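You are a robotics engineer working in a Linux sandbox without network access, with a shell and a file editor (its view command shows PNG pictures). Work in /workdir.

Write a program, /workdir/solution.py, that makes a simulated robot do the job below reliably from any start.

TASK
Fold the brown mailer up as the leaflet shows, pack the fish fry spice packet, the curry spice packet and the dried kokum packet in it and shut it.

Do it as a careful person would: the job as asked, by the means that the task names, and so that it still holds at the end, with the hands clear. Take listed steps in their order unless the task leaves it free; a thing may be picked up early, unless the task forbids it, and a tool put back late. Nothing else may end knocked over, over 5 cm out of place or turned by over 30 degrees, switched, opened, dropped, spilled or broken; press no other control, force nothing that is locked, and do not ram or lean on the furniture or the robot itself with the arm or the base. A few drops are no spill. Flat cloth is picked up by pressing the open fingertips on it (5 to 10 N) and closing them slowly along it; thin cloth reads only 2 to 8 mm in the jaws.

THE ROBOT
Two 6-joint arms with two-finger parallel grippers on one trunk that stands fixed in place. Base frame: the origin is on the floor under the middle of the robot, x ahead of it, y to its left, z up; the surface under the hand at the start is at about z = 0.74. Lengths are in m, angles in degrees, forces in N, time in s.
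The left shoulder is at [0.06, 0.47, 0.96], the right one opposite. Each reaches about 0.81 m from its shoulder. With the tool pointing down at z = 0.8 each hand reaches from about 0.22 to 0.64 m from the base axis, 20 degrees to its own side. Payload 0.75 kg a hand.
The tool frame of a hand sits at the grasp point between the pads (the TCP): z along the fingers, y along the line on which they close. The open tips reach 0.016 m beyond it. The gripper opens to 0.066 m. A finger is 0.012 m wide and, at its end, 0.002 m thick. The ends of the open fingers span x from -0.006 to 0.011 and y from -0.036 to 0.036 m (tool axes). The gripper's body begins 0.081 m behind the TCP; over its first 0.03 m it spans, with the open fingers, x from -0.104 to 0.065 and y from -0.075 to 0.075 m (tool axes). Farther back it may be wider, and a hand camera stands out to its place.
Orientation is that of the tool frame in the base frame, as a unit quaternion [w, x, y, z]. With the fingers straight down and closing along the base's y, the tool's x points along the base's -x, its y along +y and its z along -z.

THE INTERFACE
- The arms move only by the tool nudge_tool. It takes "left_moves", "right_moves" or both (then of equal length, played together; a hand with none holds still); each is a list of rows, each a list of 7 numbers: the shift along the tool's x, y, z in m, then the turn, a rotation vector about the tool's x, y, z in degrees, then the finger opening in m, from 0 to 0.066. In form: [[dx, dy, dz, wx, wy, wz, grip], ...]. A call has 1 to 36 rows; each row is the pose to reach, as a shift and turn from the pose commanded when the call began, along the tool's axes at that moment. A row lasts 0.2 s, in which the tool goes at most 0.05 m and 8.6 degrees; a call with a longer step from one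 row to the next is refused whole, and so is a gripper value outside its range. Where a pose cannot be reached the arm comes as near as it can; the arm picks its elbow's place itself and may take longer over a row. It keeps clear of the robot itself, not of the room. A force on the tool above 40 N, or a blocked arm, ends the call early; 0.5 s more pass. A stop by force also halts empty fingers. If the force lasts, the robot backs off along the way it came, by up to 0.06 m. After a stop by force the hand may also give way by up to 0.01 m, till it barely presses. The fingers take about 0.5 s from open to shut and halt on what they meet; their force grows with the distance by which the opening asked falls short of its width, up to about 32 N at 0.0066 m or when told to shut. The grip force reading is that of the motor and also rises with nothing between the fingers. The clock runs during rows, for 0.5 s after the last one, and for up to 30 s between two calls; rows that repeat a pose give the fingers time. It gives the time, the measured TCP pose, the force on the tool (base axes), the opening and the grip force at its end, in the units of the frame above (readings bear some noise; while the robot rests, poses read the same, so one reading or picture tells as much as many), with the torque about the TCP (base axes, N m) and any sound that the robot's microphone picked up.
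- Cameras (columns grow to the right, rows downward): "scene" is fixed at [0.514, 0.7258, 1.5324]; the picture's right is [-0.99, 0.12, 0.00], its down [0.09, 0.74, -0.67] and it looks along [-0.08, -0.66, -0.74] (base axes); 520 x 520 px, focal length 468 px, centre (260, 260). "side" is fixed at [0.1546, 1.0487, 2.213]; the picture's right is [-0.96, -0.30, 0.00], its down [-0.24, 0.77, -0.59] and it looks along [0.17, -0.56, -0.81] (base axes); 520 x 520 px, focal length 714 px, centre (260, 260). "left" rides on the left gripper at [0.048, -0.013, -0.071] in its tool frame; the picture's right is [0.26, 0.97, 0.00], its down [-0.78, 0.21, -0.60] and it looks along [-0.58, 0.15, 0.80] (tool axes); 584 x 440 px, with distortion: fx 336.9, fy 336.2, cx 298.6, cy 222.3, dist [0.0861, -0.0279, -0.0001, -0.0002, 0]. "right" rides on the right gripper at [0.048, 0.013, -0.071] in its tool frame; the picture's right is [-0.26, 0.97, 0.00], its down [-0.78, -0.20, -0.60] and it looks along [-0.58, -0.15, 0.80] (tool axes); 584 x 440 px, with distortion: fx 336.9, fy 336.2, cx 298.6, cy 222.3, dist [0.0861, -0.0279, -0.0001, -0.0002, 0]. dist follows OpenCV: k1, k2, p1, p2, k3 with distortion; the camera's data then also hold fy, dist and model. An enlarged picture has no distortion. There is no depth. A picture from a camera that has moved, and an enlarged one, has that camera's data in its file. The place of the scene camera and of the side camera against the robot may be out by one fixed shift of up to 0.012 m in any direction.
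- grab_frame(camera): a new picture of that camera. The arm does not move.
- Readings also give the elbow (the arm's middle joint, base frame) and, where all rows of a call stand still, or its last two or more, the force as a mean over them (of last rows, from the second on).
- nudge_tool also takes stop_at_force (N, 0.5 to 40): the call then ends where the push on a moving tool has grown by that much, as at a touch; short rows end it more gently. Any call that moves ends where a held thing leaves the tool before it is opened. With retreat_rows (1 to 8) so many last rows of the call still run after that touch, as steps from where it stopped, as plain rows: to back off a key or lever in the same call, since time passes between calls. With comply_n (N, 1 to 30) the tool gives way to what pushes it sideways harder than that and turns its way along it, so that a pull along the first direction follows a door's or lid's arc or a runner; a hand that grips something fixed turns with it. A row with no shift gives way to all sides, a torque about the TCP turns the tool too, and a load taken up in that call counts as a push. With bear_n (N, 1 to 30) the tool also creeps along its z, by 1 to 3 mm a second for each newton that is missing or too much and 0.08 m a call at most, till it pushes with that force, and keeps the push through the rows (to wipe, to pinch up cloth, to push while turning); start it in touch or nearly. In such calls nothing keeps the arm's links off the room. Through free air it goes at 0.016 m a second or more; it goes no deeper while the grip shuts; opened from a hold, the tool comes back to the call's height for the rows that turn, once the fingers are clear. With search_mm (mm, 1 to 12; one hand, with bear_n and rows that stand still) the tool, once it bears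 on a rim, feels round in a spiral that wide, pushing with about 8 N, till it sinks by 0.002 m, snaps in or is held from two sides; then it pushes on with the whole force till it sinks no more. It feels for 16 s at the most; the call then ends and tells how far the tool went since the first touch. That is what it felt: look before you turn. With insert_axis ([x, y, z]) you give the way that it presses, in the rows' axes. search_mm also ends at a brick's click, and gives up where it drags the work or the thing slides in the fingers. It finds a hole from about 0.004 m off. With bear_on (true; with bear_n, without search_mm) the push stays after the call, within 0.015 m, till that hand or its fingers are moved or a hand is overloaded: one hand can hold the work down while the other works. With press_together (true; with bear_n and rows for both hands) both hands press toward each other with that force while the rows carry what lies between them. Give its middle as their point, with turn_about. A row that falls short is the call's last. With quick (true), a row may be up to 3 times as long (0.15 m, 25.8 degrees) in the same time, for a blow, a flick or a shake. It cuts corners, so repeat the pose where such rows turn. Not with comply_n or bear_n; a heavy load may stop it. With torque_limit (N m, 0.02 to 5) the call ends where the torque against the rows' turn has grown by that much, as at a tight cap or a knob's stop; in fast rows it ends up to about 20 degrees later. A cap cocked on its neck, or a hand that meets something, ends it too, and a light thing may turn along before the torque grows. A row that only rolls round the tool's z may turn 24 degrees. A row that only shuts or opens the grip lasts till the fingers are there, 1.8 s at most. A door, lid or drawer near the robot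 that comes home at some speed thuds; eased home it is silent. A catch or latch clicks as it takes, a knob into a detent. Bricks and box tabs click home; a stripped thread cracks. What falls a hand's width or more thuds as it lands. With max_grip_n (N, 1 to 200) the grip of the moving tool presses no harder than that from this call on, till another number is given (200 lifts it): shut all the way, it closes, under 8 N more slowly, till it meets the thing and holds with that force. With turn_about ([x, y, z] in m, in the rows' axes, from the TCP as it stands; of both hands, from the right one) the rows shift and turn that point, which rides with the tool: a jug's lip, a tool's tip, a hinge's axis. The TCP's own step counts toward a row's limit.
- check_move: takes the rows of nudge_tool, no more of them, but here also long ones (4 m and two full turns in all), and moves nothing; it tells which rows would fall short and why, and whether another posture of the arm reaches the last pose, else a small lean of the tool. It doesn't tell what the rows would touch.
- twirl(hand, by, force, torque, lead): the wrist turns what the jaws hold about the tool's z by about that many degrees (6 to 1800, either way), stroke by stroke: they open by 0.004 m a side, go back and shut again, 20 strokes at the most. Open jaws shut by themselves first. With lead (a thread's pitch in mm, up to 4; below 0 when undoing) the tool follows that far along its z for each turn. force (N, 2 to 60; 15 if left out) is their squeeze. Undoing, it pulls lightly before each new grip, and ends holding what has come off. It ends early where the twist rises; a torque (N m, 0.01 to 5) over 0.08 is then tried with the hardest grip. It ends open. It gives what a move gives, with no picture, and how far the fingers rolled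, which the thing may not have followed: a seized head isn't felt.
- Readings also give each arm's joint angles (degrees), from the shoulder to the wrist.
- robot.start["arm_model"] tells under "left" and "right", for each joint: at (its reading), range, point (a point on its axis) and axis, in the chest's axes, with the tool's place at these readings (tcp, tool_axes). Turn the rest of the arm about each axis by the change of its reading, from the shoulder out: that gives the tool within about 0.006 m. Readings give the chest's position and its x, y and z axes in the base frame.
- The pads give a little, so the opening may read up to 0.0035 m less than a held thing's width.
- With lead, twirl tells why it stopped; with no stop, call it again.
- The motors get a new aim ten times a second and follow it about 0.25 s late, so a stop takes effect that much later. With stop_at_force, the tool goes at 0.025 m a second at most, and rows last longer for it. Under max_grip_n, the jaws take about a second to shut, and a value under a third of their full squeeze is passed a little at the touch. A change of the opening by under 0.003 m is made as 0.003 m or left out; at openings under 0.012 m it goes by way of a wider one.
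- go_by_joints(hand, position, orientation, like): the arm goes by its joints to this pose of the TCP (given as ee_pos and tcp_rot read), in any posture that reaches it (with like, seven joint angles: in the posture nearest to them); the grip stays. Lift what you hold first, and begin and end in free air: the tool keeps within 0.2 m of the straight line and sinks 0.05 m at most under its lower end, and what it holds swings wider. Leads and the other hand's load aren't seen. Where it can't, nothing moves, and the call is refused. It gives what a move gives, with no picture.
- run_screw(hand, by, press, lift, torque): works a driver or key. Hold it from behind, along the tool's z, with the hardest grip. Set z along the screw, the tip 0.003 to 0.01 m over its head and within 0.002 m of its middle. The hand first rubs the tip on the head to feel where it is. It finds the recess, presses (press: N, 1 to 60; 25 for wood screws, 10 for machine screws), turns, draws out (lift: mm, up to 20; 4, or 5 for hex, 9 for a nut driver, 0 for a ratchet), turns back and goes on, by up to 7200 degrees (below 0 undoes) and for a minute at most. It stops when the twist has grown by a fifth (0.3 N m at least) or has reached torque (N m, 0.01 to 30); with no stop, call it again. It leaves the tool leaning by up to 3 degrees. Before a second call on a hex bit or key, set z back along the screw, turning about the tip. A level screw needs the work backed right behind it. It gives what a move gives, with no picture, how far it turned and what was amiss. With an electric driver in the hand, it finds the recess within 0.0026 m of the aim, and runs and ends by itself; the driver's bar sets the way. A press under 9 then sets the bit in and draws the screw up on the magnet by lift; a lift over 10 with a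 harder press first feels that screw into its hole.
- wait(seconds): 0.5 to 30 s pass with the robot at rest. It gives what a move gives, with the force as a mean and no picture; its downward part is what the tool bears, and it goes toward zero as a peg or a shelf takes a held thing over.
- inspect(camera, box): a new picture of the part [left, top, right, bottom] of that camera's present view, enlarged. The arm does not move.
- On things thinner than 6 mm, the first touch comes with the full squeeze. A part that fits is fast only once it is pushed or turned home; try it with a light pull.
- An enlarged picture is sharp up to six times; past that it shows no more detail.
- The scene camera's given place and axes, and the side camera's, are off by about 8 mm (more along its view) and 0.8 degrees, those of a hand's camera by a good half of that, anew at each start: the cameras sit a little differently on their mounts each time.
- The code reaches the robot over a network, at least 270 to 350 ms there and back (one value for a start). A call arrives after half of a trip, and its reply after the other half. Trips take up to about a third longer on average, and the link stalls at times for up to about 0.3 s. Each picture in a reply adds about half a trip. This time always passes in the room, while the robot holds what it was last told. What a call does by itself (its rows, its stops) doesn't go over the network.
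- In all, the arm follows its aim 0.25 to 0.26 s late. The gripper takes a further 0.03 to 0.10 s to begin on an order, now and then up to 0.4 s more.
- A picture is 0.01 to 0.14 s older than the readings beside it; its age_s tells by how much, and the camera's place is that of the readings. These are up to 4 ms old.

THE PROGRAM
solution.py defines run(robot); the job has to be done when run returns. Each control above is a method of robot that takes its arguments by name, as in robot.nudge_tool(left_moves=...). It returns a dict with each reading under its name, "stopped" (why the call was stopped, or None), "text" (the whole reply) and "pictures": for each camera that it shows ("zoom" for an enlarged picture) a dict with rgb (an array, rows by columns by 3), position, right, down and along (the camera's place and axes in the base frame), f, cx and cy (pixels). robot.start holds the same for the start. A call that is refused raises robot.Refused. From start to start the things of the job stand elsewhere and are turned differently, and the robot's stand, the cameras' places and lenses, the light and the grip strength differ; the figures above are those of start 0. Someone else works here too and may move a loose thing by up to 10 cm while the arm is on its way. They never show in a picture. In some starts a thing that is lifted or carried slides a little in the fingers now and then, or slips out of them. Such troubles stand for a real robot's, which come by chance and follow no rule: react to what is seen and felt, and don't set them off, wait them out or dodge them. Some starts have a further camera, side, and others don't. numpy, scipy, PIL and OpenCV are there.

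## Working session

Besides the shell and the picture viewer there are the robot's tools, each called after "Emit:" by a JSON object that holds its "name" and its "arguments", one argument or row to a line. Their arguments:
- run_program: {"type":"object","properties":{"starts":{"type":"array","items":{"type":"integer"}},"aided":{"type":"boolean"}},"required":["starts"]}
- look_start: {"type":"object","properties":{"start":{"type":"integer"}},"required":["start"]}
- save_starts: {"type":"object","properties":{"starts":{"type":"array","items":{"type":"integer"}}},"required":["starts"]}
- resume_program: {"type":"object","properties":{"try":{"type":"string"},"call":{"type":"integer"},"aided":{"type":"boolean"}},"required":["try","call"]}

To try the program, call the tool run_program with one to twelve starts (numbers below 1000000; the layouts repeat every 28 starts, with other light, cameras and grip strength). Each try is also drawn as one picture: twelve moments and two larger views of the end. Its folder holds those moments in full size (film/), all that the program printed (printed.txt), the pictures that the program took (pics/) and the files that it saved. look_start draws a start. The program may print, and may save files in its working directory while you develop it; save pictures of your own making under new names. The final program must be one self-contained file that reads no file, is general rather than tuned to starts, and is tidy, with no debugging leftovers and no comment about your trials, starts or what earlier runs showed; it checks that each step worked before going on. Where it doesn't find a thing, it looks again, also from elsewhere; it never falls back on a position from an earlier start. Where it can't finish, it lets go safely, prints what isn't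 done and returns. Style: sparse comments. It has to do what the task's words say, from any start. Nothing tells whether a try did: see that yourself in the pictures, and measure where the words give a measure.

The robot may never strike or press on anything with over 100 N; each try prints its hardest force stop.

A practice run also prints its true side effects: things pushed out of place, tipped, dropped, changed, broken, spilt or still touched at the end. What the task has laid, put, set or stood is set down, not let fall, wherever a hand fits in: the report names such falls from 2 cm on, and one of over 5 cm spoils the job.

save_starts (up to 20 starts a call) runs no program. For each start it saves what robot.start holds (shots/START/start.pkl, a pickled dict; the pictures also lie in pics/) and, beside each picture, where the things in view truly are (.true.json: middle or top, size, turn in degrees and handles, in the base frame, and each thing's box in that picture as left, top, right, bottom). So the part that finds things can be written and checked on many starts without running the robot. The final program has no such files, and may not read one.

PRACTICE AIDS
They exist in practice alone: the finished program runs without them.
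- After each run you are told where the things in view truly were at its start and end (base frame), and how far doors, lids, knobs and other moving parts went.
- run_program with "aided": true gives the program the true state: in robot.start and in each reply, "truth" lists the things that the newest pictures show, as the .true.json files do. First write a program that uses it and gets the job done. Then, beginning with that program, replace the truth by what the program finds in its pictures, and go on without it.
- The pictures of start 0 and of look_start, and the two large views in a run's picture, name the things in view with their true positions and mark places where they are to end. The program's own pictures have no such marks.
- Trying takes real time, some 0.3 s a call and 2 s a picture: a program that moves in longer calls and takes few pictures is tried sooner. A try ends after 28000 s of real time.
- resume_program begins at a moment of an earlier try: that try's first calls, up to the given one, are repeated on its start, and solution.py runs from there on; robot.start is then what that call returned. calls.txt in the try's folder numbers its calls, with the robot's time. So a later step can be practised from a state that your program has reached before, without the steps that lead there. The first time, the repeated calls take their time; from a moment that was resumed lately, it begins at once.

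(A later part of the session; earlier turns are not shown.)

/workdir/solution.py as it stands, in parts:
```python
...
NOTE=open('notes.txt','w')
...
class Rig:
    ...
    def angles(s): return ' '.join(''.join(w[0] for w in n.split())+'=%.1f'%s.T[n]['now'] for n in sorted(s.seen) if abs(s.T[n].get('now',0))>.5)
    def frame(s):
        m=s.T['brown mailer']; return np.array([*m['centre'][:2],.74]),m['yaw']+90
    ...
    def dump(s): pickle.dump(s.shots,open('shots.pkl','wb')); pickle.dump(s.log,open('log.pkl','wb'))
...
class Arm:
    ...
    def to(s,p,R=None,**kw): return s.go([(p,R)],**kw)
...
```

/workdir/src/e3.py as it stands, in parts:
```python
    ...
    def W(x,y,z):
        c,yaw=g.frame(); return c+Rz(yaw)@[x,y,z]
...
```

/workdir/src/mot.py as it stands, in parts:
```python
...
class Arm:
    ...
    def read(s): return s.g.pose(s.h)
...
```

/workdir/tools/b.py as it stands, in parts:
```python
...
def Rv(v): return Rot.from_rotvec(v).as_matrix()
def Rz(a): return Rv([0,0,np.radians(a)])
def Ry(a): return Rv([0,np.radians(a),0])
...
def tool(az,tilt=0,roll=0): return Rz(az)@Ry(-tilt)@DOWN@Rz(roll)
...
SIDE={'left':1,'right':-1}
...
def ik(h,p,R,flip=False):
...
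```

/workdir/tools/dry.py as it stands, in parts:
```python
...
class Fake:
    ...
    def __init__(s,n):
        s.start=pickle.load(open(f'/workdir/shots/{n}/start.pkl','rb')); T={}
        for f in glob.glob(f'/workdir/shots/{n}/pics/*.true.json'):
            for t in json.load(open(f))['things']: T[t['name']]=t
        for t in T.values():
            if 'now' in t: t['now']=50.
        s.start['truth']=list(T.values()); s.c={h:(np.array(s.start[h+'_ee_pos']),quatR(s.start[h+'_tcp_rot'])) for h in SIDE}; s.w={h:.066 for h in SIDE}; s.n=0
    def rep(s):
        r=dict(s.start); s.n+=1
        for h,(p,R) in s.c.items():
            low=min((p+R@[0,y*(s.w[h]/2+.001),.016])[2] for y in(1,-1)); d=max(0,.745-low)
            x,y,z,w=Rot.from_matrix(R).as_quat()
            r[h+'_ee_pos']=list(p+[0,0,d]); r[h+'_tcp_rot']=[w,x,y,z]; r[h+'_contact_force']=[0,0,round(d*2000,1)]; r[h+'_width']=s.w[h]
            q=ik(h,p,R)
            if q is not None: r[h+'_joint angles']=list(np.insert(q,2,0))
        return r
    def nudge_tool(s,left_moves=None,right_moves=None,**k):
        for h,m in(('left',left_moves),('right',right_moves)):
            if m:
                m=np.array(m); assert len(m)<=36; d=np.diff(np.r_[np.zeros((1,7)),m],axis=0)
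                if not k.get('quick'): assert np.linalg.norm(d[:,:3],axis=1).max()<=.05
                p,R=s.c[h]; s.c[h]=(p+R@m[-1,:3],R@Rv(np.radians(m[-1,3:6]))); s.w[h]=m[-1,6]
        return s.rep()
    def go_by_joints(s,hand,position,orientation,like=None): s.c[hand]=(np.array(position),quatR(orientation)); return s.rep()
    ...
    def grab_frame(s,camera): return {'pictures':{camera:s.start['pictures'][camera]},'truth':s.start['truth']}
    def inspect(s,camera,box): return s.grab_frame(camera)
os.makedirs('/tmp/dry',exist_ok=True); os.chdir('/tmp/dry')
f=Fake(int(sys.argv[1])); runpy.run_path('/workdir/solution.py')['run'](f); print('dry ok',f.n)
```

```bash
cd /workdir; cat > tools/model.py <<'E'
import sys; sys.path.insert(0,'/workdir/tools')
from b import *
from PIL import Image, ImageDraw
def _panels():
    P={'base':(None,None,None,[(-.0515,-.103),(.0515,-.103),(.0515,.103),(-.0515,.103)])}
    rect=lambda x0,x1,y0,y1:[(x0,y0),(x1,y0),(x1,y1),(x0,y1)]
    P['front']=('base',(-.0515,0),(0,1),rect(-.125,-.0515,-.1,.1))
    P['back']=('base',(.0515,0),(0,-1),rect(.0515,.125,-.1,.1))
    P['lid']=('back',(.125,0),(0,-1),rect(.125,.224,-.0924,.0924))
    P['tuck']=('lid',(.224,0),(0,-1),[(.224,-.088),(.272,-.088),(.286,-.082),(.292,-.068),(.292,.068),(.286,.082),(.272,.088),(.224,.088)])
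    for n,s in (('l',1),('r',-1)):
        m=lambda Q,k=1:[(k*x,s*y) for x,y in Q]
        ear=[(.0545,.1),(.1225,.1),(.1225,.12),(.105,.148),(.0545,.148)]
        P[n+'fe']=('front',(0,s*.1),(s,0),m(ear,-1)); P[n+'be']=('back',(0,s*.1),(s,0),m(ear))
        P[n+'out']=('base',(0,s*.1032),(s,0),m(rect(-.053,.053,.1032,.1763)))
        P[n+'top']=(n+'out',(0,s*.1763),(s,0),m(rect(-.049,.049,.1763,.1833)))
        P[n+'in']=(n+'top',(0,s*.1833),(s,0),m([(-.049,.1833),(.049,.1833),(.0465,.2555),(-.0465,.2555)]))
        P[n+'wing']=('lid',(0,s*.0924),(s,0),m([(.127,.0924),(.217,.0924),(.194,.156),(.17,.155),(.143,.126)]))
    return P
PANELS=_panels()
def frames(A):
    F={}
    for n,(par,piv,ax,poly) in PANELS.items():
        if par is None: F[n]=(np.eye(3),np.array([0,0,.0015])); continue
        R,t=F[par]; Q=Rv(np.radians(A.get(n,0))*np.array([*ax,0.])); p=np.array([*piv,0.])
        F[n]=(R@Q,t+R@(p-Q@p))
    return F
def _hp(poly):
    V=np.array(poly); E=np.roll(V,-1,0)-V; N=np.c_[E[:,1],-E[:,0]]; N/=np.linalg.norm(N,axis=1)[:,None]
    if (N@(V.mean(0))-(N*V).sum(1)).max()>0: N=-N
    return N,(N*V).sum(1)
HP={n:_hp(p[3]) for n,p in PANELS.items()}
def pdist(X,F,n):
    R,t=F[n]; L=(X-t)@R; N,c=HP[n]; d=(L[...,:2]@N.T-c).max(-1); z=np.abs(L[...,2])-.0015
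    return np.where((d<0)&(z<0),np.maximum(d,z),np.hypot(np.maximum(d,0),np.maximum(z,0)))
def _box(x,y,z,h):
    ax=[np.linspace(a,b,int(np.ceil((b-a)/h))+1) for a,b in(x,y,z)]; G=np.stack(np.meshgrid(*ax,indexing='ij'),-1).reshape(-1,3)
    on=sum((G[:,i]==ax[i][0])|(G[:,i]==ax[i][-1]) for i in range(3))
    return G[on>=2]
def cloud(w,hand='left',h=.005):
    P=[];S=[]
    for s in np.arange(0,.0971,h*.8):
        x0,x1=-.006-.316*min(s,.076),.006+.276*min(s,.076); y0,y1=w/2+.052*s,w/2+.002+.36*min(s,.065)
        for k in(1,-1):
            for x in(x0,(x0+x1)/2,x1):
                for y in(y0,y1): P.append([x,k*y,.016-s]); S.append(s)
    cy=-.013*SIDE[hand]
    B=np.vstack([_box((-.025,.025),(-.075,.075),(-.107,-.081),h),_box((-.04,.03),(-.035,.035),(-.14,-.107),h*1.5),_box((-.108,-.06),(-.022,.022),(-.14,-.09),h),_box((-.06,-.03),(-.022,.022),(-.14,-.11),h*1.5),_box((.04,.065),(cy-.018,cy+.018),(-.097,-.071),h),_box((-.03,.03),(-.035,.035),(-.225,-.14),h*2)])
    return np.vstack([P,B]),np.r_[S,np.full(len(B),.1)]
def clear(p,R,w,A,hand='left',skip=.012,only=None):
    C,S=cloud(w,hand); X=p+C@R.T; F=frames(A); X=X[S>=skip]
    d={n:pdist(X,F,n).min() for n in PANELS}; d['table']=X[:,2].min()
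    return d
def show(scenes,out='/workdir/view/m1.png',views=((0,0),(90,0),(0,90)),px=330,k=800,c=(0,0,.1)):
    im=Image.new('RGB',(px*len(scenes),px*len(views)),'white'); D=ImageDraw.Draw(im)
    for i,(A,hands,*lab) in enumerate(scenes):
        F=frames(A)
        for j,(az,el) in enumerate(views):
            V=Rz(az)@Ry(el); f=lambda X:[(i*px+px/2-k*q[1],j*px+px/2-k*q[2]) for q in (np.atleast_2d(X)-c)@V]
            for n,pp in PANELS.items():
                R,t=F[n]; Q=f(np.c_[pp[3],np.zeros(len(pp[3]))]@R.T+t); D.line(Q+Q[:1],fill=(160,90,0))
            for p,R,w,h in hands:
                for u,v in f(p+cloud(w,h)[0]@R.T): D.point((u,v),fill=(0,0,200) if h=='left' else (0,120,0))
        if lab: D.text((i*px+3,3),str(lab[0]),fill='black')
    im.save(out)
def plan(way,hand,c,yaw,azs=range(-180,180,15),tilts=range(0,71,10),rolls=range(-180,180,45),cap=.02,lam=.00004,ign=()):
    """way: (tip point in box frame, tip offset y, opening, angles, ignored panels)"""
    G=[(a,t,r) for a in azs for t in tilts for r in rolls if t>0 or a==list(azs)[0] or (a-list(azs)[0])<45]
    Rs=np.array([tool(*g) for g in G]); M=Rz(yaw); cost=[]; Q=[]; info=[]
    for P,y,w,A,ig in way:
        C,S=cloud(w,hand,.008); keep=S>=.008; C=C[keep]-[0,y,.016]; S=S[keep]; F=frames(A)
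        q=[ik(hand,np.array(c)+M@(np.array(P)-R@[0,y,.016]),M@R) for R in Rs]; ok=np.array([x is not None and abs(x[4])>12 for x in q])
        X=(np.array(P)+np.einsum('gij,nj->gni',Rs[ok],C)).astype('f4'); allow=np.clip(S/.1,.05,1)
        d=X[...,2]/allow; W=X@M.T+c
        d=np.minimum(d,np.maximum(W[...,0]-.18,W[...,2]-.83)/allow)
        for n in PANELS:
            if n not in ig: d=np.minimum(d,pdist(X,F,n)/allow)
        cl=np.full(len(G),-9.); cl[ok]=d.min(1); info.append(cl)
        cost.append(np.where(ok,np.maximum(cap-cl,0)**2/cap,9)); Q.append(np.array([x if x is not None else np.zeros(6) for x in q]))
    acc=cost[0]; back=[]
    for i in range(1,len(way)):
        T=lam*np.sqrt(((Q[i][:,None]-Q[i-1][None])**2).sum(-1)); tot=acc[None]+T+T*T/.004; back.append(tot.argmin(1)); acc=tot.min(1)+cost[i]
    j=acc.argmin(); path=[j]
    for b in back[::-1]: j=b[j]; path.append(j)
    path=path[::-1]
    for i,j in enumerate(path): print(np.array(way[i][0]).round(3),G[j],'clr %.0f best %.0f'%(info[i][j]*1e3,info[i].max()*1e3),Q[i][j].round(0))
    return [G[j] for j in path]
def on(A,n,x,y,z=0):
    R,t=frames(A)[n]; return R@[x,y,z]+t
E
cat > /tmp/p1.py <<'E'
from model import *
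way=[]
for th,h,Y,wing in((2,.135,.14,15),(8,.135,.12,35),(15,.12,.09,45),(30,.095,.08,40),(50,.075,.075,25),(70,.065,.07,20),(90,.06,.07,20),(120,.06,.07,20),(150,.06,.07,20)):
    A=dict(back=th,lwing=wing)
    P=on(A,'lwing' if Y>.093 else 'back',.0515+h,Y,-.006)
    way.append((P,0,0,A,('lwing',) if th<60 else ()))
G=plan(way,'left',np.array([.34,.22,.74]),0)
show([(w[3],[(w[0]-tool(*g)@[0,0,.016],tool(*g),0,'left')],g) for w,g in list(zip(way,G))[1:7]],c=(.1,.1,.1))
E
cd tools; time python3 -c "exec(open('/tmp/p1.py').read())"
```

```text
[0.186 0.14  0.013] (-60, 40, 90) clr 39 best 100 [ -1.  37. 109.  72.  36. 147.]
[0.184 0.118 0.031] (-60, 40, 90) clr 57 best 107 [  2.  33. 110.  71.  35. 151.]
[0.169 0.09  0.027] (-60, 40, 90) clr 35 best 45 [  6.  33. 113.  77.  32. 149.]
[0.137 0.08  0.044] (-60, 50, 45) clr 15 best 41 [  5.  30. 124.  99.  40. 170.]
[0.104 0.075 0.055] (-105, 70, 45) clr 15 best 41 [ -3.  48.  96.  64.  83. 169.]
[0.079 0.07  0.061] (-135, 70, 45) clr 14 best 31 [  4.  56.  76.  47. 103. 170.]
[0.058 0.07  0.061] (-135, 70, 45) clr 27 best 49 [  4.  53.  84.  46. 100. 167.]
[0.027 0.07  0.056] (-150, 60, 45) clr 41 best 73 [ 10.  48.  87.  34.  97. 163.]
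[0.003 0.07  0.037] (-150, 60, 45) clr 21 best 90 [ 11.  48.  93.  35.  92. 160.]
real	0m8.216s
user	0m7.600s
sys	0m0.740s
```

View /workdir/view/m1.png

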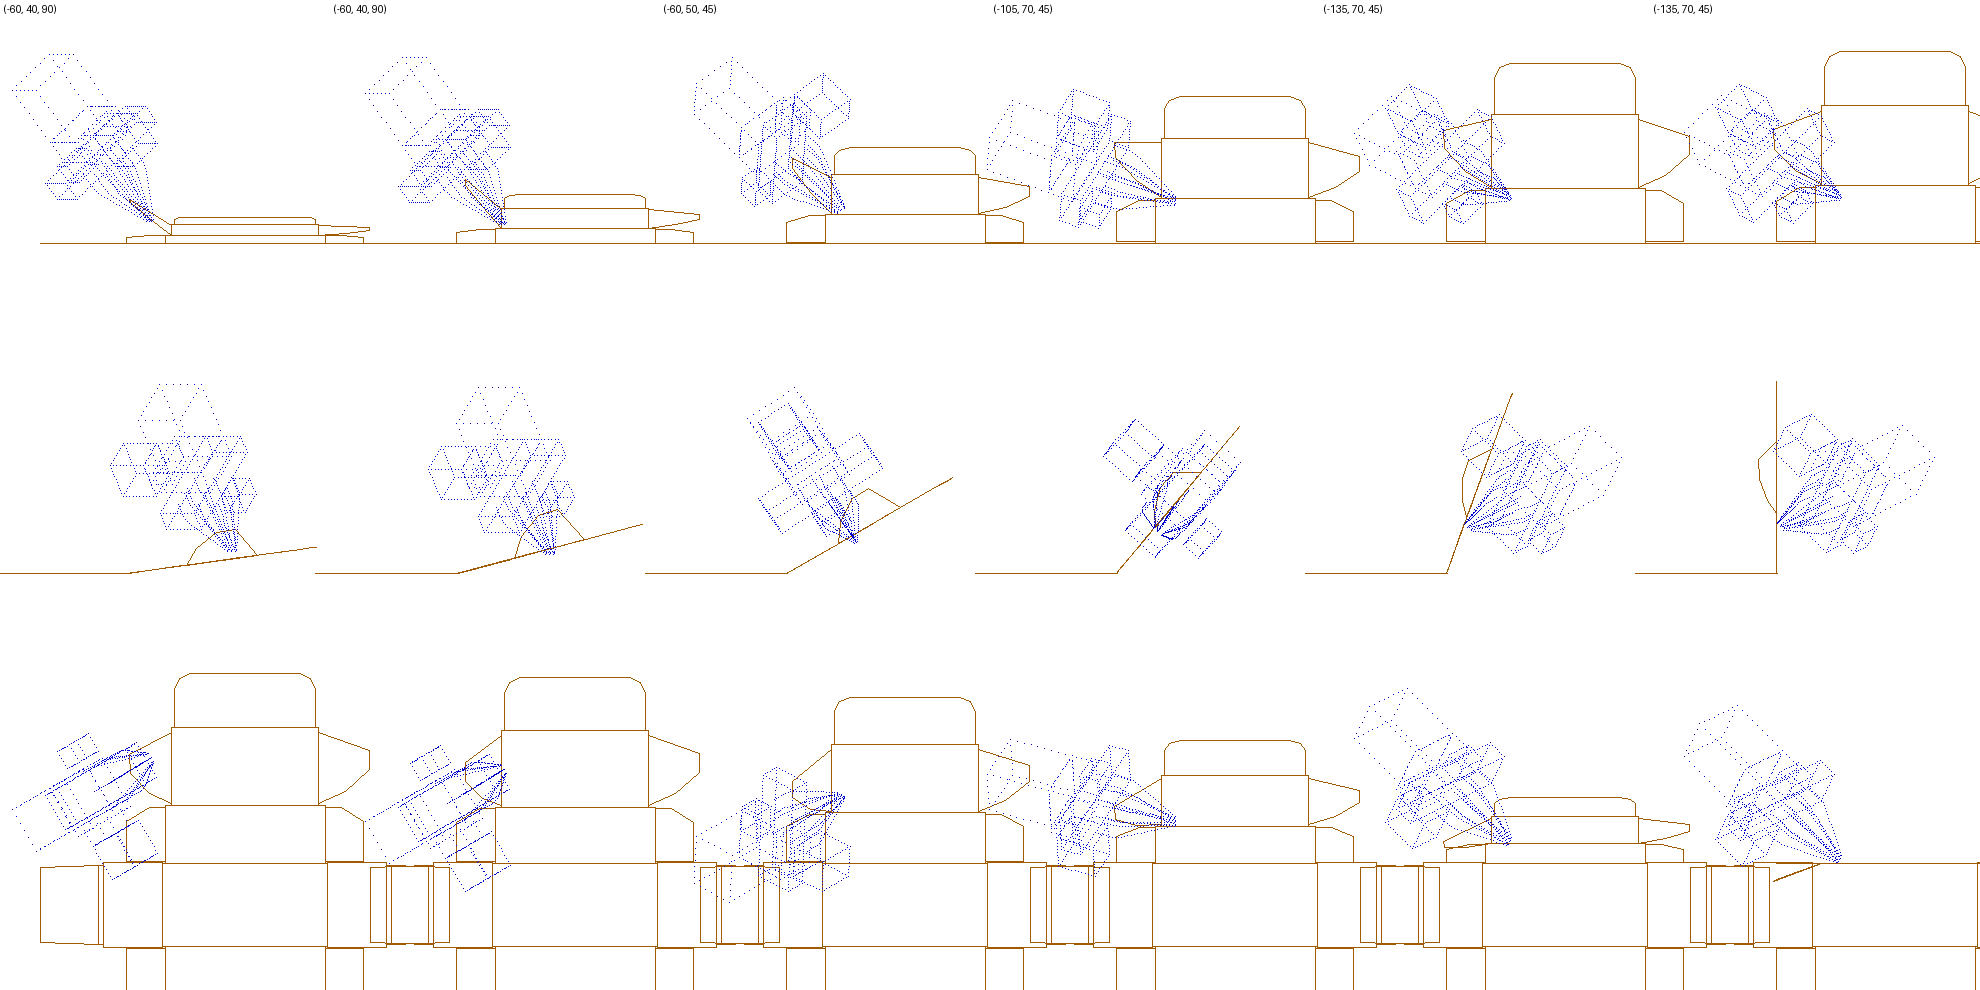

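```bash
cd /workdir; python3 - <<'E'
s=open('tools/model.py').read()
s=s.replace("x is not None and abs(x[4])>12 for x in q","x is not None and 12<x[4]<115 and abs(x[5])<160 and abs(x[3])<160 and x[2]>20 for x in q")
s=s.replace("        for n in PANELS:\n            if n not in ig","        d=np.minimum(d,(.62+.4*X[...,2]-W[...,0])/allow)\n        for n in PANELS:\n            if n not in ig")
s=s.replace("px=330,k=800","px=220,k=520")
open('tools/model.py','w').write(s)
E
cd tools; sed -i '$d' /tmp/p1.py; sed -i 's/^G=plan.*/G=plan(way,"left",np.array([.34,.24,.74]),0,rolls=range(-180,180,30))/' /tmp/p1.py; python3 -c "exec(open('/tmp/p1.py').read())"
```

```text
[0.186 0.14  0.013] (15, 30, 90) clr 55 best 94 [ 18.  31. 113. -60.  18.  -2.]
[0.184 0.118 0.031] (15, 30, 90) clr 70 best 104 [ 21.  29. 112. -53.  22.  -7.]
[0.169 0.09  0.027] (15, 30, 90) clr 19 best 44 [ 26.  30. 113. -55.  24.  -0.]
[0.137 0.08  0.044] (15, 30, 90) clr 30 best 41 [ 30.  24. 118. -55.  25.   3.]
[0.104 0.075 0.055] (15, 40, 120) clr 19 best 41 [ 37.  21. 129. -84.  31.   8.]
[0.079 0.07  0.061] (15, 60, 150) clr 20 best 31 [  49.   28.  136. -106.   54.   13.]
[0.058 0.07  0.061] (165, 50, -180) clr 20 best 52 [ 22.  54.  66.   6. 110.   7.]
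[0.027 0.07  0.056] (165, 50, -180) clr 42 best 73 [ 24.  49.  77.   7. 104.   7.]
[0.003 0.07  0.037] (165, 50, -180) clr 22 best 91 [25. 48. 84.  7. 98.  7.]
```

```bash
cd /workdir/tools; python3 - <<'E'
s=open('model.py').read()
s=s.replace("keep=S>=.008; C=C[keep]-[0,y,.016]; S=S[keep];","keep=S>=.008; sl=np.arange(.002,.05,.002); C=np.vstack([C[keep]-[0,y,.016],np.outer(sl,[0,0,-1])]); S=np.r_[S[keep],sl];")
open('model.py','w').write(s)
E
python3 -c "exec(open('/tmp/p1.py').read())"; sed -i 's/rolls=range(-180,180,30)/rolls=range(-180,0,30),azs=range(-165,-45,15)/' /tmp/p1.py;  python3 -c "exec(open('/tmp/p1.py').read())"
```

```text
[0.186 0.14  0.013] (-105, 40, 120) clr 31 best 94 [ -5.  50.  78.  39.  72. 111.]
[0.184 0.118 0.031] (-105, 40, 120) clr 41 best 104 [ -3.  47.  80.  40.  72. 113.]
[0.169 0.09  0.027] (-105, 50, 120) clr 19 best 35 [ -2.  50.  82.  49.  75. 107.]
[0.137 0.08  0.044] (-105, 70, 120) clr 2 best 3 [-6. 54. 86. 62. 87. 97.]
[0.104 0.075 0.055] (-135, 70, 120) clr 5 best 7 [  1.  61.  67.  45. 108.  97.]
[0.079 0.07  0.061] (-150, 70, 120) clr 21 best 25 [  6.  62.  63.  38. 115.  92.]
[0.058 0.07  0.061] (-150, 70, 120) clr 22 best 52 [  7.  58.  72.  37. 111.  89.]
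[0.027 0.07  0.056] (-165, 60, 120) clr 38 best 73 [ 13.  52.  79.  25. 105.  82.]
[0.003 0.07  0.037] (-165, 60, 120) clr 18 best 91 [14. 51. 86. 25. 99. 79.]
[0.186 0.14  0.013] (-90, 40, -60) clr 36 best 77 [ -6.  45.  89.  47.  61. -66.]
[0.184 0.118 0.031] (-90, 50, -60) clr 34 best 89 [ -7.  46.  90.  56.  66. -71.]
[0.169 0.09  0.027] (-90, 50, -60) clr 30 best 35 [ -3.  44.  95.  59.  63. -73.]
[0.137 0.08  0.044] (-90, 70, -90) clr 2 best 3 [ -7.  48. 100.  73.  77. -58.]
[0.104 0.075 0.055] (-105, 70, -120) clr 7 best 7 [ -5.  49.  96.  62.  85. -27.]
[0.079 0.07  0.061] (-150, 70, -120) clr 21 best 25 [  6.  62.  63.  38. 115. -28.]
[0.058 0.07  0.061] (-150, 70, -120) clr 22 best 52 [  7.  58.  72.  37. 111. -31.]
[0.027 0.07  0.056] (-165, 60, -120) clr 38 best 70 [ 13.  52.  79.  25. 105. -38.]
[0.003 0.07  0.037] (-165, 60, -120) clr 18 best 86 [ 14.  51.  86.  25.  99. -41.]
```

```bash
cd /workdir/tools; python3 - <<'E'
s=open('model.py').read()
s=s.replace("if n not in ig: d=np.minimum(d,pdist(X,F,n)/allow)","d=np.minimum(d,pdist(X,F,n)/allow+(S<.09)*(n in ig))")
open('model.py','w').write(s)
E
cat > /tmp/p1.py <<'E'
from model import *
way=[]
for th,lid,h,Y,wing in((2,0,.135,.14,15),(8,3,.135,.12,35),(15,6,.125,.085,40),(30,9,.12,.075,30),(45,12,.115,.075,25),(60,14,.11,.075,20),(75,14,.10,.075,15),(90,10,.085,.07,15),(120,3,.065,.07,15),(150,3,.06,.07,15)):
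    A=dict(back=th,lid=lid,lwing=wing)
    P=on(A,'lwing' if Y>.093 else 'lid' if h>.075 else 'back',.0515+h,Y,-.006)
    way.append((P,0,0,A,('lwing',) if th<70 else ()))
G=plan(way,'left',np.array([.34,.24,.74]),0,rolls=range(-180,0,15),azs=range(-165,-45,15),tilts=range(30,71,10),lam=.00008)
E
python3 -c "exec(open('/tmp/p1.py').read())"
```

```text
[0.186 0.14  0.013] (-90, 40, -105) clr 20 best 61 [ -6.  45.  89.  47.  61. -21.]
[0.183 0.118 0.034] (-90, 50, -105) clr 25 best 63 [ -7.  46.  90.  56.  67. -26.]
[0.173 0.085 0.033] (-90, 60, -120) clr 10 best 10 [ -5.  49.  92.  66.  70. -18.]
[0.155 0.075 0.063] (-105, 70, -135) clr 5 best 7 [-5. 54. 81. 62. 89. -3.]
[0.131 0.075 0.085] (-105, 60, -135) clr 13 best 13 [-3. 42. 92. 56. 81. -2.]
[0.104 0.075 0.099] (-135, 70, -135) clr 21 best 37 [  1.  55.  69.  46. 110.  -6.]
[0.077 0.075 0.099] (-135, 70, -135) clr 34 best 51 [  1.  51.  79.  45. 106. -10.]
[0.055 0.07  0.087] (-135, 70, -135) clr 37 best 67 [  2.  49.  86.  45. 102. -13.]
[0.024 0.07  0.061] (-150, 60, -135) clr 34 best 75 [  8.  47.  89.  33.  97. -19.]
[0.003 0.07  0.037] (-165, 50, -135) clr 34 best 83 [ 15.  44.  93.  22.  89. -25.]
```

```bash
cd /workdir; mkdir -p old; mv src/* old/; sed -i 's#/workdir/src/#/workdir/old/#' tools/*.py
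cat > src/a_core.py <<'E'
"""Folds a roll-end mailer, packs three packets into it and shuts it."""
import cv2
import numpy as np
from scipy.spatial.transform import Rotation

TABLE = 0.74
OPEN = 0.066
TIP = 0.016
UP = np.array([0.0, 0.0, 1.0])


class Trouble(Exception):
    """A step that could not be done."""


def rot(vector):
    return cv2.Rodrigues(np.asarray(vector, float))[0]


def rotvec(matrix):
    return Rotation.from_matrix(matrix).as_rotvec()


def rot_y(degrees):
    c, s = np.cos(np.radians(degrees)), np.sin(np.radians(degrees))
    return np.array([[c, 0, s], [0, 1, 0], [-s, 0, c]])


def rot_z(degrees):
    c, s = np.cos(np.radians(degrees)), np.sin(np.radians(degrees))
    return np.array([[c, -s, 0], [s, c, 0], [0, 0, 1]])


def tool(heading, tilt=0, roll=0):
    """Tool axes: the fingers lean out of the vertical by tilt, towards heading."""
    return rot_z(heading) @ rot_y(180 - tilt) @ rot_z(roll)


def between(a, b, step, turn):
    """Poses (position, axes, opening) after a, up to b, in even steps."""
    w = rotvec(a[1].T @ b[1])
    n = int(np.ceil(max(1, np.linalg.norm(b[0] - a[0]) / step, np.degrees(np.linalg.norm(w)) / turn)))
    return [(a[0] + (b[0] - a[0]) * t, a[1] @ rot(w * t), a[2] + (b[2] - a[2]) * t)
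            for t in np.arange(1, n + 1) / n]


# ---------------------------------------------------------------- arms

class Arm:
    """One arm, with its sag, joint friction and softness allowed for."""

    UPPER, BEND, FORE, HAND = 0.30594, 11.31, 0.3, 0.1996
    LOW = np.array([-172, -100, 5, -172, -102, -172])
    HIGH = np.array([172, 68, 175, 172, 123, 172])
    STIFFNESS = np.array([1.1, 5.5, 4.3, 1.0, 1.0, 0.2])

    def __init__(self, rig, name):
        self.rig, self.name = rig, name
        self.side = 1 if name == 'left' else -1
        self.shoulder = np.array([0.06, 0.47 * self.side, 0.96])
        self.sent = self.aim = (*self.read(), min(OPEN, self.width()))
        self.q = self.joints()
        self.way = np.zeros(6)
        self.push = np.zeros(3)

    def read(self):
        w, x, y, z = self.rig.state[self.name + '_tcp_rot']
        return np.array(self.rig.state[self.name + '_ee_pos']), Rotation.from_quat([x, y, z, w]).as_matrix()

    def joints(self):
        return np.delete(self.rig.state[self.name + '_joint angles'], 2)

    def width(self):
        return self.rig.state[self.name + '_width']

    def force(self):
        return np.array(self.rig.state[self.name + '_contact_force'])

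    def links(self, q):
        """Tool position and axes, and each joint's point and axis."""
        waist = rot_z(-self.side * q[0])
        upper = waist @ rot_y(q[1])
        fore = upper @ rot_y(q[2])
        rolled = fore @ rot_z(-self.side * q[3])
        axes = rolled @ rot_y(q[4]) @ rot_z(-self.side * q[5])
        elbow = self.shoulder + upper @ [0.06, 0, 0.3]
        wrist = elbow + fore[:, 2] * self.FORE
        points = np.array([self.shoulder, self.shoulder, elbow, wrist, wrist, wrist])
        spins = np.array([-self.side * UP, waist[:, 1], waist[:, 1], -self.side * fore[:, 2],
                          rolled[:, 1], -self.side * axes[:, 2]])
        return wrist + axes[:, 2] * self.HAND, axes, points, spins

    def solve(self, p, axes):
        """Joint angles for a tool pose, or None."""
        d = p - axes[:, 2] * self.HAND - self.shoulder
        span = np.linalg.norm(d)
        if not 0.12 < span < self.UPPER + self.FORE - 0.002:
            return None
        heading = np.degrees(np.arctan2(d[1], d[0]))
        slope = np.degrees(np.arccos(d[2] / span))
        upper, fore = (np.degrees(np.arccos((a * a + span * span - b * b) / (2 * a * span)))
                       for a, b in ((self.UPPER, self.FORE), (self.FORE, self.UPPER)))
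        lift = slope - upper - self.BEND
        m = (rot_z(heading) @ rot_y(slope + fore)).T @ axes
        a, b, c = np.degrees([np.arctan2(m[1, 2], m[0, 2]), np.arccos(np.clip(m[2, 2], -1, 1)),
                              np.arctan2(m[2, 1], -m[2, 0])])
        q = np.array([-self.side * heading, lift, slope + fore - lift, -self.side * a, b, -self.side * c])
        return q if np.all((q > self.LOW) & (q < self.HIGH)) else None

    def command(self, pose, push):
        """The pose to ask for so that the arm rests at pose and pushes with push."""
        q = self.solve(*pose[:2])
        if q is None:
            raise Trouble(f'the {self.name} hand cannot reach {pose[0].round(2)}')
        self.way = np.clip(self.way + (q - self.q) / 0.1, -1, 1)
        self.q = q
        p, _, points, spins = self.links(q)
        lever = np.cross(spins, p - points)
        elbow, wrist, hand = (np.hypot(*(x - self.shoulder)[:2]) for x in (points[2], points[3], p))
        load = 0.4 * elbow + 0.4 * wrist + 0.2 * hand
        sag = np.array([0, 3.35 * load, 1.35 * (0.7 * wrist + 0.3 * hand - elbow),
                        -1.5 * lever[3, 2], -lever[4, 2], 0])
        friction = np.array([0.15, 0.05 + 2 * load, 0.43, 0.18, 0.2, 0.18])
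        return (*self.links(q - sag + friction * self.way + lever @ push / self.STIFFNESS)[:2], pose[2])

    def rows(self, poses, push=(0, 0, 0), step=0.035, turn=7.5, dwell=0):
        """Rows through the poses; the push goes over evenly into the new one."""
        path = [self.aim]
        for pose in poses:
            path += between(path[-1], pose, step, turn)
        quick = 3 if step > 0.05 else 1
        rows = [self.sent]
        for i, pose in enumerate(path[1:], 1):
            now = self.push + (np.array(push) - self.push) * i / (len(path) - 1)
            rows += between(rows[-1], self.command(pose, now), 0.049 * quick, 8.5 * quick)
        self.aim, self.sent, self.push = path[-1], rows[-1], np.array(push, float)
        return rows[1:] + rows[-1:] * round(dwell / 0.2)

    def go(self, *poses, **options):
        start = self.sent
        self.rig.play({self: (start, self.rows(poses, **options))})

    def shifted(self, shift=(0, 0, 0), grip=None):
        return self.aim[0] + shift, self.aim[1], self.aim[2] if grip is None else grip

    def route(self, pose):
        """Poses on the straight way in joint space to a pose."""
        goal = self.solve(*pose[:2])
        if goal is None:
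            raise Trouble(f'the {self.name} hand cannot reach {pose[0].round(2)}')
        n = int(np.abs(goal - self.q).max() / 17) + 1
        poses = []
        for t in np.arange(1, n + 1) / n:
            p, axes = self.links(self.q + (goal - self.q) * t)[:2]
            p[2] = max(p[2], min(pose[0][2], self.aim[0][2]))
            poses.append((p, axes, pose[2]))
        return poses

    def travel(self, pose, dwell=0.2):
        start = self.sent
        self.rig.play({self: (start, self.rows(self.route(pose), step=0.09, turn=22, dwell=dwell))}, quick=True)

    def jump(self, pose):
        """Go by joints, which also sets the commanded pose afresh."""
        x, y, z, w = Rotation.from_matrix(pose[1]).as_quat()
        q = self.solve(*pose[:2])
        self.rig.state = self.rig.robot.go_by_joints(
            hand=self.name, position=pose[0].tolist(), orientation=[float(v) for v in (w, x, y, z)],
            like=np.insert(q, 2, 0).tolist())
        self.rig.log([self])  #dev
        self.sent = self.aim = (*pose[:2], self.aim[2])
        self.q, self.push = q, np.zeros(3)

    def settle(self, push):
        """Take the height at which the hand rests on something as its aim, and push from there."""
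        self.go(self.shifted(UP * (self.read()[0][2] - self.aim[0][2])), push=push)


class Rig:
    """The robot's two arms and its latest readings."""

    def __init__(self, robot):
        self.robot, self.state = robot, robot.start
        self.left, self.right = Arm(self, 'left'), Arm(self, 'right')

    def play(self, moves, **options):
        """Play the rows of one or both arms: {arm: (pose commanded before, rows)}."""
        count = max(len(rows) for _, rows in moves.values())
        for first in range(0, count, 36):
            call = {}
            for arm, (start, rows) in moves.items():
                rows = [start] + rows + rows[-1:] * (count - len(rows))
                p, axes, _ = rows[first]
                call[arm.name + '_moves'] = [
                    [*map(float, (*(axes.T @ (q - p)), *np.degrees(rotvec(axes.T @ r)), np.clip(grip, 0, OPEN)))]
                    for q, r, grip in rows[first + 1:first + 37]]
            self.state = self.robot.nudge_tool(**call, **options)
            self.log(moves)  #dev
            if self.state['stopped'] or any('out of reach' in key for key in self.state):
                for arm in moves:
                    arm.sent = arm.aim = (*arm.read(), arm.aim[2])
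                    arm.q, arm.push = arm.joints(), np.zeros(3)
                raise Trouble('a move was cut short')

    def together(self, left, right, **options):
        self.play({arm: (arm.sent, arm.rows(poses, **options))
                   for arm, poses in ((self.left, left), (self.right, right))})
E
cat > src/z_dev.py <<'E'
import pickle, sys, traceback
np.set_printoptions(precision=4,suppress=True,linewidth=200)
LOG=open('log.txt','w'); NOTE=open('notes.txt','w'); SHOTS=[]; CALLS=[]; T={}; SEEN=[]
SHORT={'front wall':'front','back wall':'back','lid':'lid','tuck flap':'tuck'}
for _s in('left','right'): SHORT.update({f'{_s} {a}':_s[0]+b for a,b in(('front ear','fe'),('back ear','be'),('outer wall','out'),('wall top','top'),('inner wall','in'),('lid wing','wing'))})
KNOWN={'stopped','text','clock','chest position','chest axes','pictures','truth','stops so far'}
def say(*a): print(*a,file=LOG,flush=True)
def note(*a): say('##',*a); print(*a,file=NOTE,flush=True)
def absorb(r):
    if r.get('truth'): SEEN[:]=[]
    for t in r.get('truth') or []:
        n=t['name'].replace('brown mailer ',''); n=SHORT.get(n,n); T[n]=t; SEEN.append(n)
def tangles(): return ' '.join('%s=%.0f'%(n,T[n]['now']) for n in sorted(SEEN) if abs(T[n].get('now',0))>1.5)
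def tframe():
    m=T['brown mailer']; return np.array([*m['centre'][:2],TABLE]),(m['yaw']+90+90)%180-90
def tbox(): return '%.0f %.0f %.0f %.0f/%.0f'%(*(np.array(T['brown mailer']['centre'])-[0,0,.7415])*1e3,tframe()[1],T['brown mailer'].get('tilt',0)) if 'brown mailer' in T else ''
class Spy:
    def __init__(s,robot): s.r=robot; s.start=robot.start; s.Refused=robot.Refused; s.last=robot.start; absorb(robot.start)
    def __getattr__(s,name):
        def call(**k):
            r=getattr(s.r,name)(**k); absorb(r); d={a:b for a,b in r.items() if a not in('pictures','text')}; d['call']=(name,k); CALLS.append(d)
            if 'left_ee_pos' in r: s.last=d
            for p in r.get('pictures',{}).values(): SHOTS.append(dict(cam=k.get('camera'),box=k.get('box'),pic=p,r={a:b for a,b in s.last.items() if a!='pictures'},truth=r.get('truth'),n=len(CALLS),T=dict(T)))
            return r
        return call
def _log(s,arms):
    r=s.state
    for a in arms: say(len(CALLS),'%.0fs'%r['clock'],a.name[0],(a.read()[0]*1e3).round().astype(int),((a.read()[0]-a.aim[0])*1e3).round(1),'F',a.force().round().astype(int),'w%.0f'%(a.width()*1e3),r['stopped'] or '',*[f'{k}: {v}' for k,v in r.items() if k not in KNOWN and not k.startswith(('left_','right_'))],'|',tbox(),tangles())
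Rig.log=_log
def _mark(s,tag,cam=None):
    if cam: s.rig.robot.grab_frame(camera=cam)
    note(len(CALLS),'%.0fs'%s.rig.state['clock'],tag,'|',tbox(),tangles())
Job.mark=_mark
def zoom(job,cam='side',size=.22):
    c=job.rig.robot.start['pictures'].get(cam) or job.rig.robot.start['pictures']['scene']; d=tframe()[0]+[0,0,.06]-c['position']; z=d@c['along']; u=c['f']*(d@c['right'])/z+c['cx']; v=c['f']*(d@c['down'])/z+c['cy']; w=c['f']*size/z
    u=np.clip(u,w,520-w); v=np.clip(v,w,520-w); job.rig.robot.inspect(camera=cam,box=[int(u-w),int(v-w),int(u+w),int(v+w)])
def run(robot):
    try: main(Spy(robot))
    except Exception: note(traceback.format_exc()[-700:]); print('FAILED')
    finally: pickle.dump(SHOTS,open('shots.pkl','wb')); pickle.dump(CALLS,open('log.pkl','wb'))
E
cat > src/m_steps.py <<'E'


# ---------------------------------------------------------------- the job

class Job:
    def __init__(self, robot):
        self.rig = Rig(robot)
        self.left, self.right = self.rig.left, self.rig.right
        self.angles = {}

    def look(self, arm):
        if 'brown mailer' not in SEEN: self.rig.robot.grab_frame(camera='side')
        self.origin, self.yaw = tframe()

    def at(self, arm, point, lean, grip=0.0, finger=0):
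        """Pose with a fingertip at a point of the mailer's frame. Both are given for the left hand and mirrored for the right."""
        s = arm.side
        axes = rot_z(self.yaw) @ tool(s * lean[0], lean[1], s * lean[2])
        place = self.origin + rot_z(self.yaw) @ (np.array(point) * [1, s, 1])
        return place - axes @ [0, s * finger * grip / 2, TIP], axes, grip

    def towards(self, arm, vector):
        return rot_z(self.yaw) @ (np.array(vector, float) * [1, arm.side, 1])

    def hold(self, arm, x, y, lean, force=14, z=0.003):
        """Press the mailer to the table with shut fingers."""
        arm.travel(self.at(arm, (x, y, z + 0.1), lean))
        arm.go(self.at(arm, (x, y, z + 0.012), lean), dwell=0.2)
        arm.go(self.at(arm, (x, y, z), lean), push=-UP * 6, step=0.005)
        arm.settle(-UP * force)

    def leave(self, arm, height=0.1):
        arm.go(arm.shifted(UP * 0.005), arm.shifted(UP * height), push=(0, 0, 0))

    def slide(self, goal):
        """Pin the flat blank with both hands and move it to goal (x, y, yaw)."""
        self.look(self.left)
        start = np.array([*self.origin[:2], self.yaw])
        steps = [start + (np.array(goal) - start) * t for t in np.linspace(0, 1, 5)]
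        paths = {}
        for arm, pins, axes in ((self.left, [(0.175, 0.05), (0.09, 0.07), (0, 0.14)], tool(-30, 15)),
                                (self.right, [(0, -0.215), (0, -0.14), (0.088, -0.12), (0, -0.07)], tool(65, 35))):
            for pin in pins:
                path = [(np.array([x, y, TABLE + 0.003]) + rot_z(yaw) @ [*pin, 0] - axes[:, 2] * TIP, axes, 0.0)
                        for x, y, yaw in steps]
                if all(p[0] > 0.25 and arm.solve(p, axes) is not None for p, _, _ in path):
                    paths[arm] = path
                    break
        for arm, path in paths.items():
            p, axes, _ = path[0]
            arm.travel((p + UP * 0.1, axes, 0.0))
        self.rig.together(*([(path[0][0] + UP * 0.012, *path[0][1:])] for path in paths.values()), dwell=0.2)
        self.rig.together(*(path[:1] for path in paths.values()), push=-UP * 5, step=0.005)
        for arm in paths:
            miss = arm.read()[0] - arm.aim[0]
            paths[arm] = [(p + miss, axes, grip) for p, axes, grip in paths[arm]]
        self.rig.together(*(path[:1] for path in paths.values()), push=-UP * 5)
        self.rig.together(*(path[1:] for path in paths.values()), push=-UP * 5, step=0.015)
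        self.mark('slid')  #dev
        self.rig.together(*([arm.shifted((arm.aim[0] - arm.read()[0]) * [1, 1, 0])] for arm in paths), push=-UP * 5)
        self.rig.together(*([(arm.read()[0] + UP * z, *arm.aim[1:]) for z in (0.002, 0.01, 0.1)] for arm in paths))
        self.mark('slid')  #dev

    def pry(self, arm, edge, heading, length, angle, roll=-90, force=10):
        """Press an open fingertip against the free edge of a flat panel and lift it by friction."""
        lean, finger = (heading, 10, roll), -np.sign(roll)
        inward = rot_z(heading)[:, 0]
        edge = np.array([*edge, 0])
        outside = edge - inward * 0.008
        arm.travel(self.at(arm, outside + UP * 0.08, lean, OPEN, finger))
        arm.go(self.at(arm, outside + UP * 0.01, lean, OPEN, finger), dwell=0.2)
        arm.go(self.at(arm, outside, lean, OPEN, finger), push=-UP * 5, step=0.005)
        inward = self.towards(arm, inward)
        p, axes, _ = self.at(arm, edge, lean, OPEN, finger)
        p[2] = arm.read()[0][2]
        arm.go((p, axes, OPEN), push=inward * force - UP * 2.5, step=0.004)
        p = arm.read()[0]
        arm.aim, start, rows = (p, axes, OPEN), arm.sent, []
        for a in np.radians(np.arange(7, angle + 1, 7)):
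            rows += arm.rows([(p + length * (inward * (1 - np.cos(a)) + UP * np.sin(a)), axes, OPEN)],
                             push=force * (inward * np.cos(a) - UP * np.sin(a)))
        self.rig.play({arm: (start, rows)})
        self.mark('pried')  #dev
        arm.go(arm.shifted(-inward * 0.004))
        arm.go(arm.shifted(-inward * 0.03 + UP * 0.01))

    def raise_back(self):
        arm = self.left
        self.look(arm)
        self.hold(self.right, 0.03, 0.07, (-70, 38, 0), 16)
        self.look(arm)
        self.rig.robot.grab_frame(camera='left')  #dev
        self.pry(arm, (0.182, 0.1555), -90, 0.0631, 42)
        self.mark('wing', 'left')  #dev
        self.leave(self.right, 0.02)
        self.hold(self.right, 0, 0.15, (-80, 40, 0), 14)
        self.look(arm)
        way = [self.at(arm, (0.182, 0.175, 0.03), (-90, 40, -105)), self.at(arm, (0.182, 0.168, 0.006), (-90, 45, -105))]
        arm.go(*way, dwell=0.2)
        way = [self.at(arm, (0.182, 0.145, 0.005), (-90, 45, -105))]
        for back, lid, h, y, lean in ((8, 3, 0.133, 0.13, (-90, 50, -105)), (12, 5, 0.128, 0.11, (-90, 55, -110))):
            way.append(self.at(arm, on({'back': back, 'lid': lid, 'lwing': 35}, 'lwing', 0.0515 + h, y, -0.006), lean))
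        arm.go(*way, step=0.012)
        self.mark('under', 'left')  #dev
        for back, lid, h, y, lean in ((15, 6, 0.125, 0.083, (-90, 60, -120)), (30, 9, 0.12, 0.075, (-100, 62, -135)),
                                      (45, 12, 0.115, 0.075, (-110, 62, -135)), (60, 14, 0.11, 0.075, (-125, 62, -135)),
                                      (75, 14, 0.10, 0.075, (-135, 60, -135)), (90, 10, 0.085, 0.07, (-135, 60, -135)),
                                      (105, 5, 0.07, 0.07, (-140, 55, -135)), (120, 0, 0.062, 0.07, (-145, 50, -135)),
                                      (135, 0, 0.06, 0.07, (-150, 45, -135)), (148, 0, 0.06, 0.07, (-150, 45, -135))):
            arm.go(self.at(arm, on({'back': back, 'lid': lid}, 'lid' if h > 0.075 else 'back', 0.0515 + h, y, -0.005), lean), step=0.015)
            self.mark(f'back {back}')  #dev
            if back in (30, 90): zoom(self)  #dev
        arm.go(arm.aim, dwell=7)
        self.mark('held')  #dev
        arm.go(*(self.at(arm, on({'back': back}, 'back', 0.112, 0.07, -0.005), (-140, 50, -135)) for back in (125, 100, 75)),
               self.at(arm, (0.13, 0.12, 0.1), (-130, 50, -135)))
        self.mark('free', 'side')  #dev
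E
cat > src/b_model.py <<'E'


# ---------------------------------------------------------------- the mailer's shape

def die_cut():
    """Panels of the flat blank: parent, a point on the crease, its axis, outline.

    The frame's origin is the middle of the base; x runs from front to back, y to the left.
    """
    def rect(x0, x1, y0, y1):
        return [(x0, y0), (x1, y0), (x1, y1), (x0, y1)]

    panels = {
        'base': (None, None, None, rect(-0.0515, 0.0515, -0.103, 0.103)),
        'front': ('base', (-0.0515, 0), (0, 1), rect(-0.125, -0.0515, -0.1, 0.1)),
        'back': ('base', (0.0515, 0), (0, -1), rect(0.0515, 0.125, -0.1, 0.1)),
        'lid': ('back', (0.125, 0), (0, -1), rect(0.125, 0.224, -0.0924, 0.0924)),
        'tuck': ('lid', (0.224, 0), (0, -1), [(0.224, -0.088), (0.272, -0.088), (0.286, -0.082), (0.292, -0.068),
                                              (0.292, 0.068), (0.286, 0.082), (0.272, 0.088), (0.224, 0.088)]),
    }
    ear = [(0.0545, 0.1), (0.1225, 0.1), (0.1225, 0.12), (0.105, 0.148), (0.0545, 0.148)]
    for n, s in (('l', 1), ('r', -1)):
        for name, parent, outline in (
                ('fe', 'front', [(-x, y) for x, y in ear]),
                ('be', 'back', ear),
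                ('out', 'base', rect(-0.053, 0.053, 0.1032, 0.1763)),
                ('top', n + 'out', rect(-0.049, 0.049, 0.1763, 0.1833)),
                ('in', n + 'top', [(-0.049, 0.1833), (0.049, 0.1833), (0.0465, 0.2555), (-0.0465, 0.2555)]),
                ('wing', 'lid', [(0.127, 0.0924), (0.217, 0.0924), (0.194, 0.156), (0.17, 0.155), (0.143, 0.126)])):
            panels[n + name] = (parent, (0, s * outline[0][1]), (s, 0), [(x, s * y) for x, y in outline])
    return panels


PANELS = die_cut()
HALF = 0.0015


def frames(angles):
    """Turn and shift of each panel, for crease angles in degrees."""
    result = {'base': (np.eye(3), UP * HALF)}
    for name, (parent, point, axis, _) in PANELS.items():
        if parent:
            axes, shift = result[parent]
            turn, point = rot(np.radians(angles.get(name, 0)) * np.array([*axis, 0])), np.array([*point, 0])
            result[name] = (axes @ turn, shift + axes @ (point - turn @ point))
    return result


def on(angles, name, x, y, z=0.0):
    """Where a point of the flat blank gets to."""
    axes, shift = frames(angles)[name]
    return axes @ [x, y, z] + shift
E
cat > src/y_exp.py <<'E'
def main(robot):
    j=Job(robot); L,R=j.left,j.right
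    L.jump((np.array([.33,.3,.95]),tool(-30,15))); R.jump((np.array([.3,-.15,.95]),tool(60,20)))
    j.look(L)
    j.slide((np.clip(j.origin[0],.31,.37),.24,0))
    j.raise_back()
    j.look(L)
    L.travel(j.at(L,(.1,.2,.3),(-20,30,0))); L.travel(j.at(L,(0,.04,.3),(0,45,0)))
    L.go(j.at(L,(0,.04,.15),(0,45,0))); j.mark('before','left')
    for a in (-20,-45,-70,-95):
        L.go(j.at(L,on({'back':80,'lid':a+10},'lid',.2,.04,.004),(0,35,0)),step=.015); j.mark(f'lid {a}')
    zoom(j)
    L.go(j.at(L,(.1,.04,.2),(0,35,0)),j.at(L,(0,.04,.3),(0,35,0))); j.mark('end')
E
cat > mk.sh <<'E'
#!/bin/bash
cd /workdir; cat src/*.py > solution.py; python3 -c "import ast;ast.parse(open('solution.py').read())"
E
./mk.sh; python3 - <<'E'
s=open('/workdir/tools/dry.py').read()
s=s.replace("r=dict(s.start); s.n+=1","r=dict(s.start); s.n+=1; r['stopped']=None; r['clock']=s.t").replace("s.n=0\n","s.n=0; s.t=0\n")
s=s.replace("m=np.array(m); assert","m=np.array(m); s.t+=(len(m)*.2+.85)/(1+(left_moves is not None and right_moves is not None)); assert")
s=s.replace("            if 'now' in t: t['now']=50.","            pass")
s=s.replace("        s.start['truth']=list(T.values());","        if len(sys.argv)>2: T['brown mailer'].update(centre=[*map(float,sys.argv[2:4]),.741],yaw=float(sys.argv[4])-90)\n        s.start['truth']=list(T.values());")
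s=s.replace("print('dry ok',f.n)","print('dry',f.n,'calls %.0f s'%f.t); n=open('notes.txt').read(); print(n[n.find('File')-3:] if 'File' in n else 'ok')")
open('/workdir/tools/dry.py','w').write(s)
E
python3 tools/dry.py 11 .34 .24 0; python3 tools/dry.py 3 | tail -3;  python3 tools/dry.py 11 | tail -3
```

```text
dry 48 calls 78 s
ok
<run_path>.Trouble: the right hand cannot reach [0.45 0.09 0.77]


dry 48 calls 81 s
ok
```

```bash
cd /workdir; python3 tools/dry.py 3 .37 .24 0; python3 tools/dry.py 3 .31 .24 0
```

```text
FAILED
dry 11 calls 14 s

  File "/workdir/solution.py", line 141, in go
    self.rig.play({self: (start, self.rows(poses, **options))})
                                 ~~~~~~~~~^^^^^^^^^^^^^^^^^^
  File "/workdir/solution.py", line 135, in rows
    rows += between(rows[-1], self.command(pose, now), 0.049 * quick, 8.5 * quick)
                              ~~~~~~~~~~~~^^^^^^^^^^^
  File "/workdir/solution.py", line 114, in command
    raise Trouble(f'the {self.name} hand cannot reach {pose[0].round(2)}')
<run_path>.Trouble: the right hand cannot reach [0.4  0.16 0.77]


dry 48 calls 78 s
ok
```

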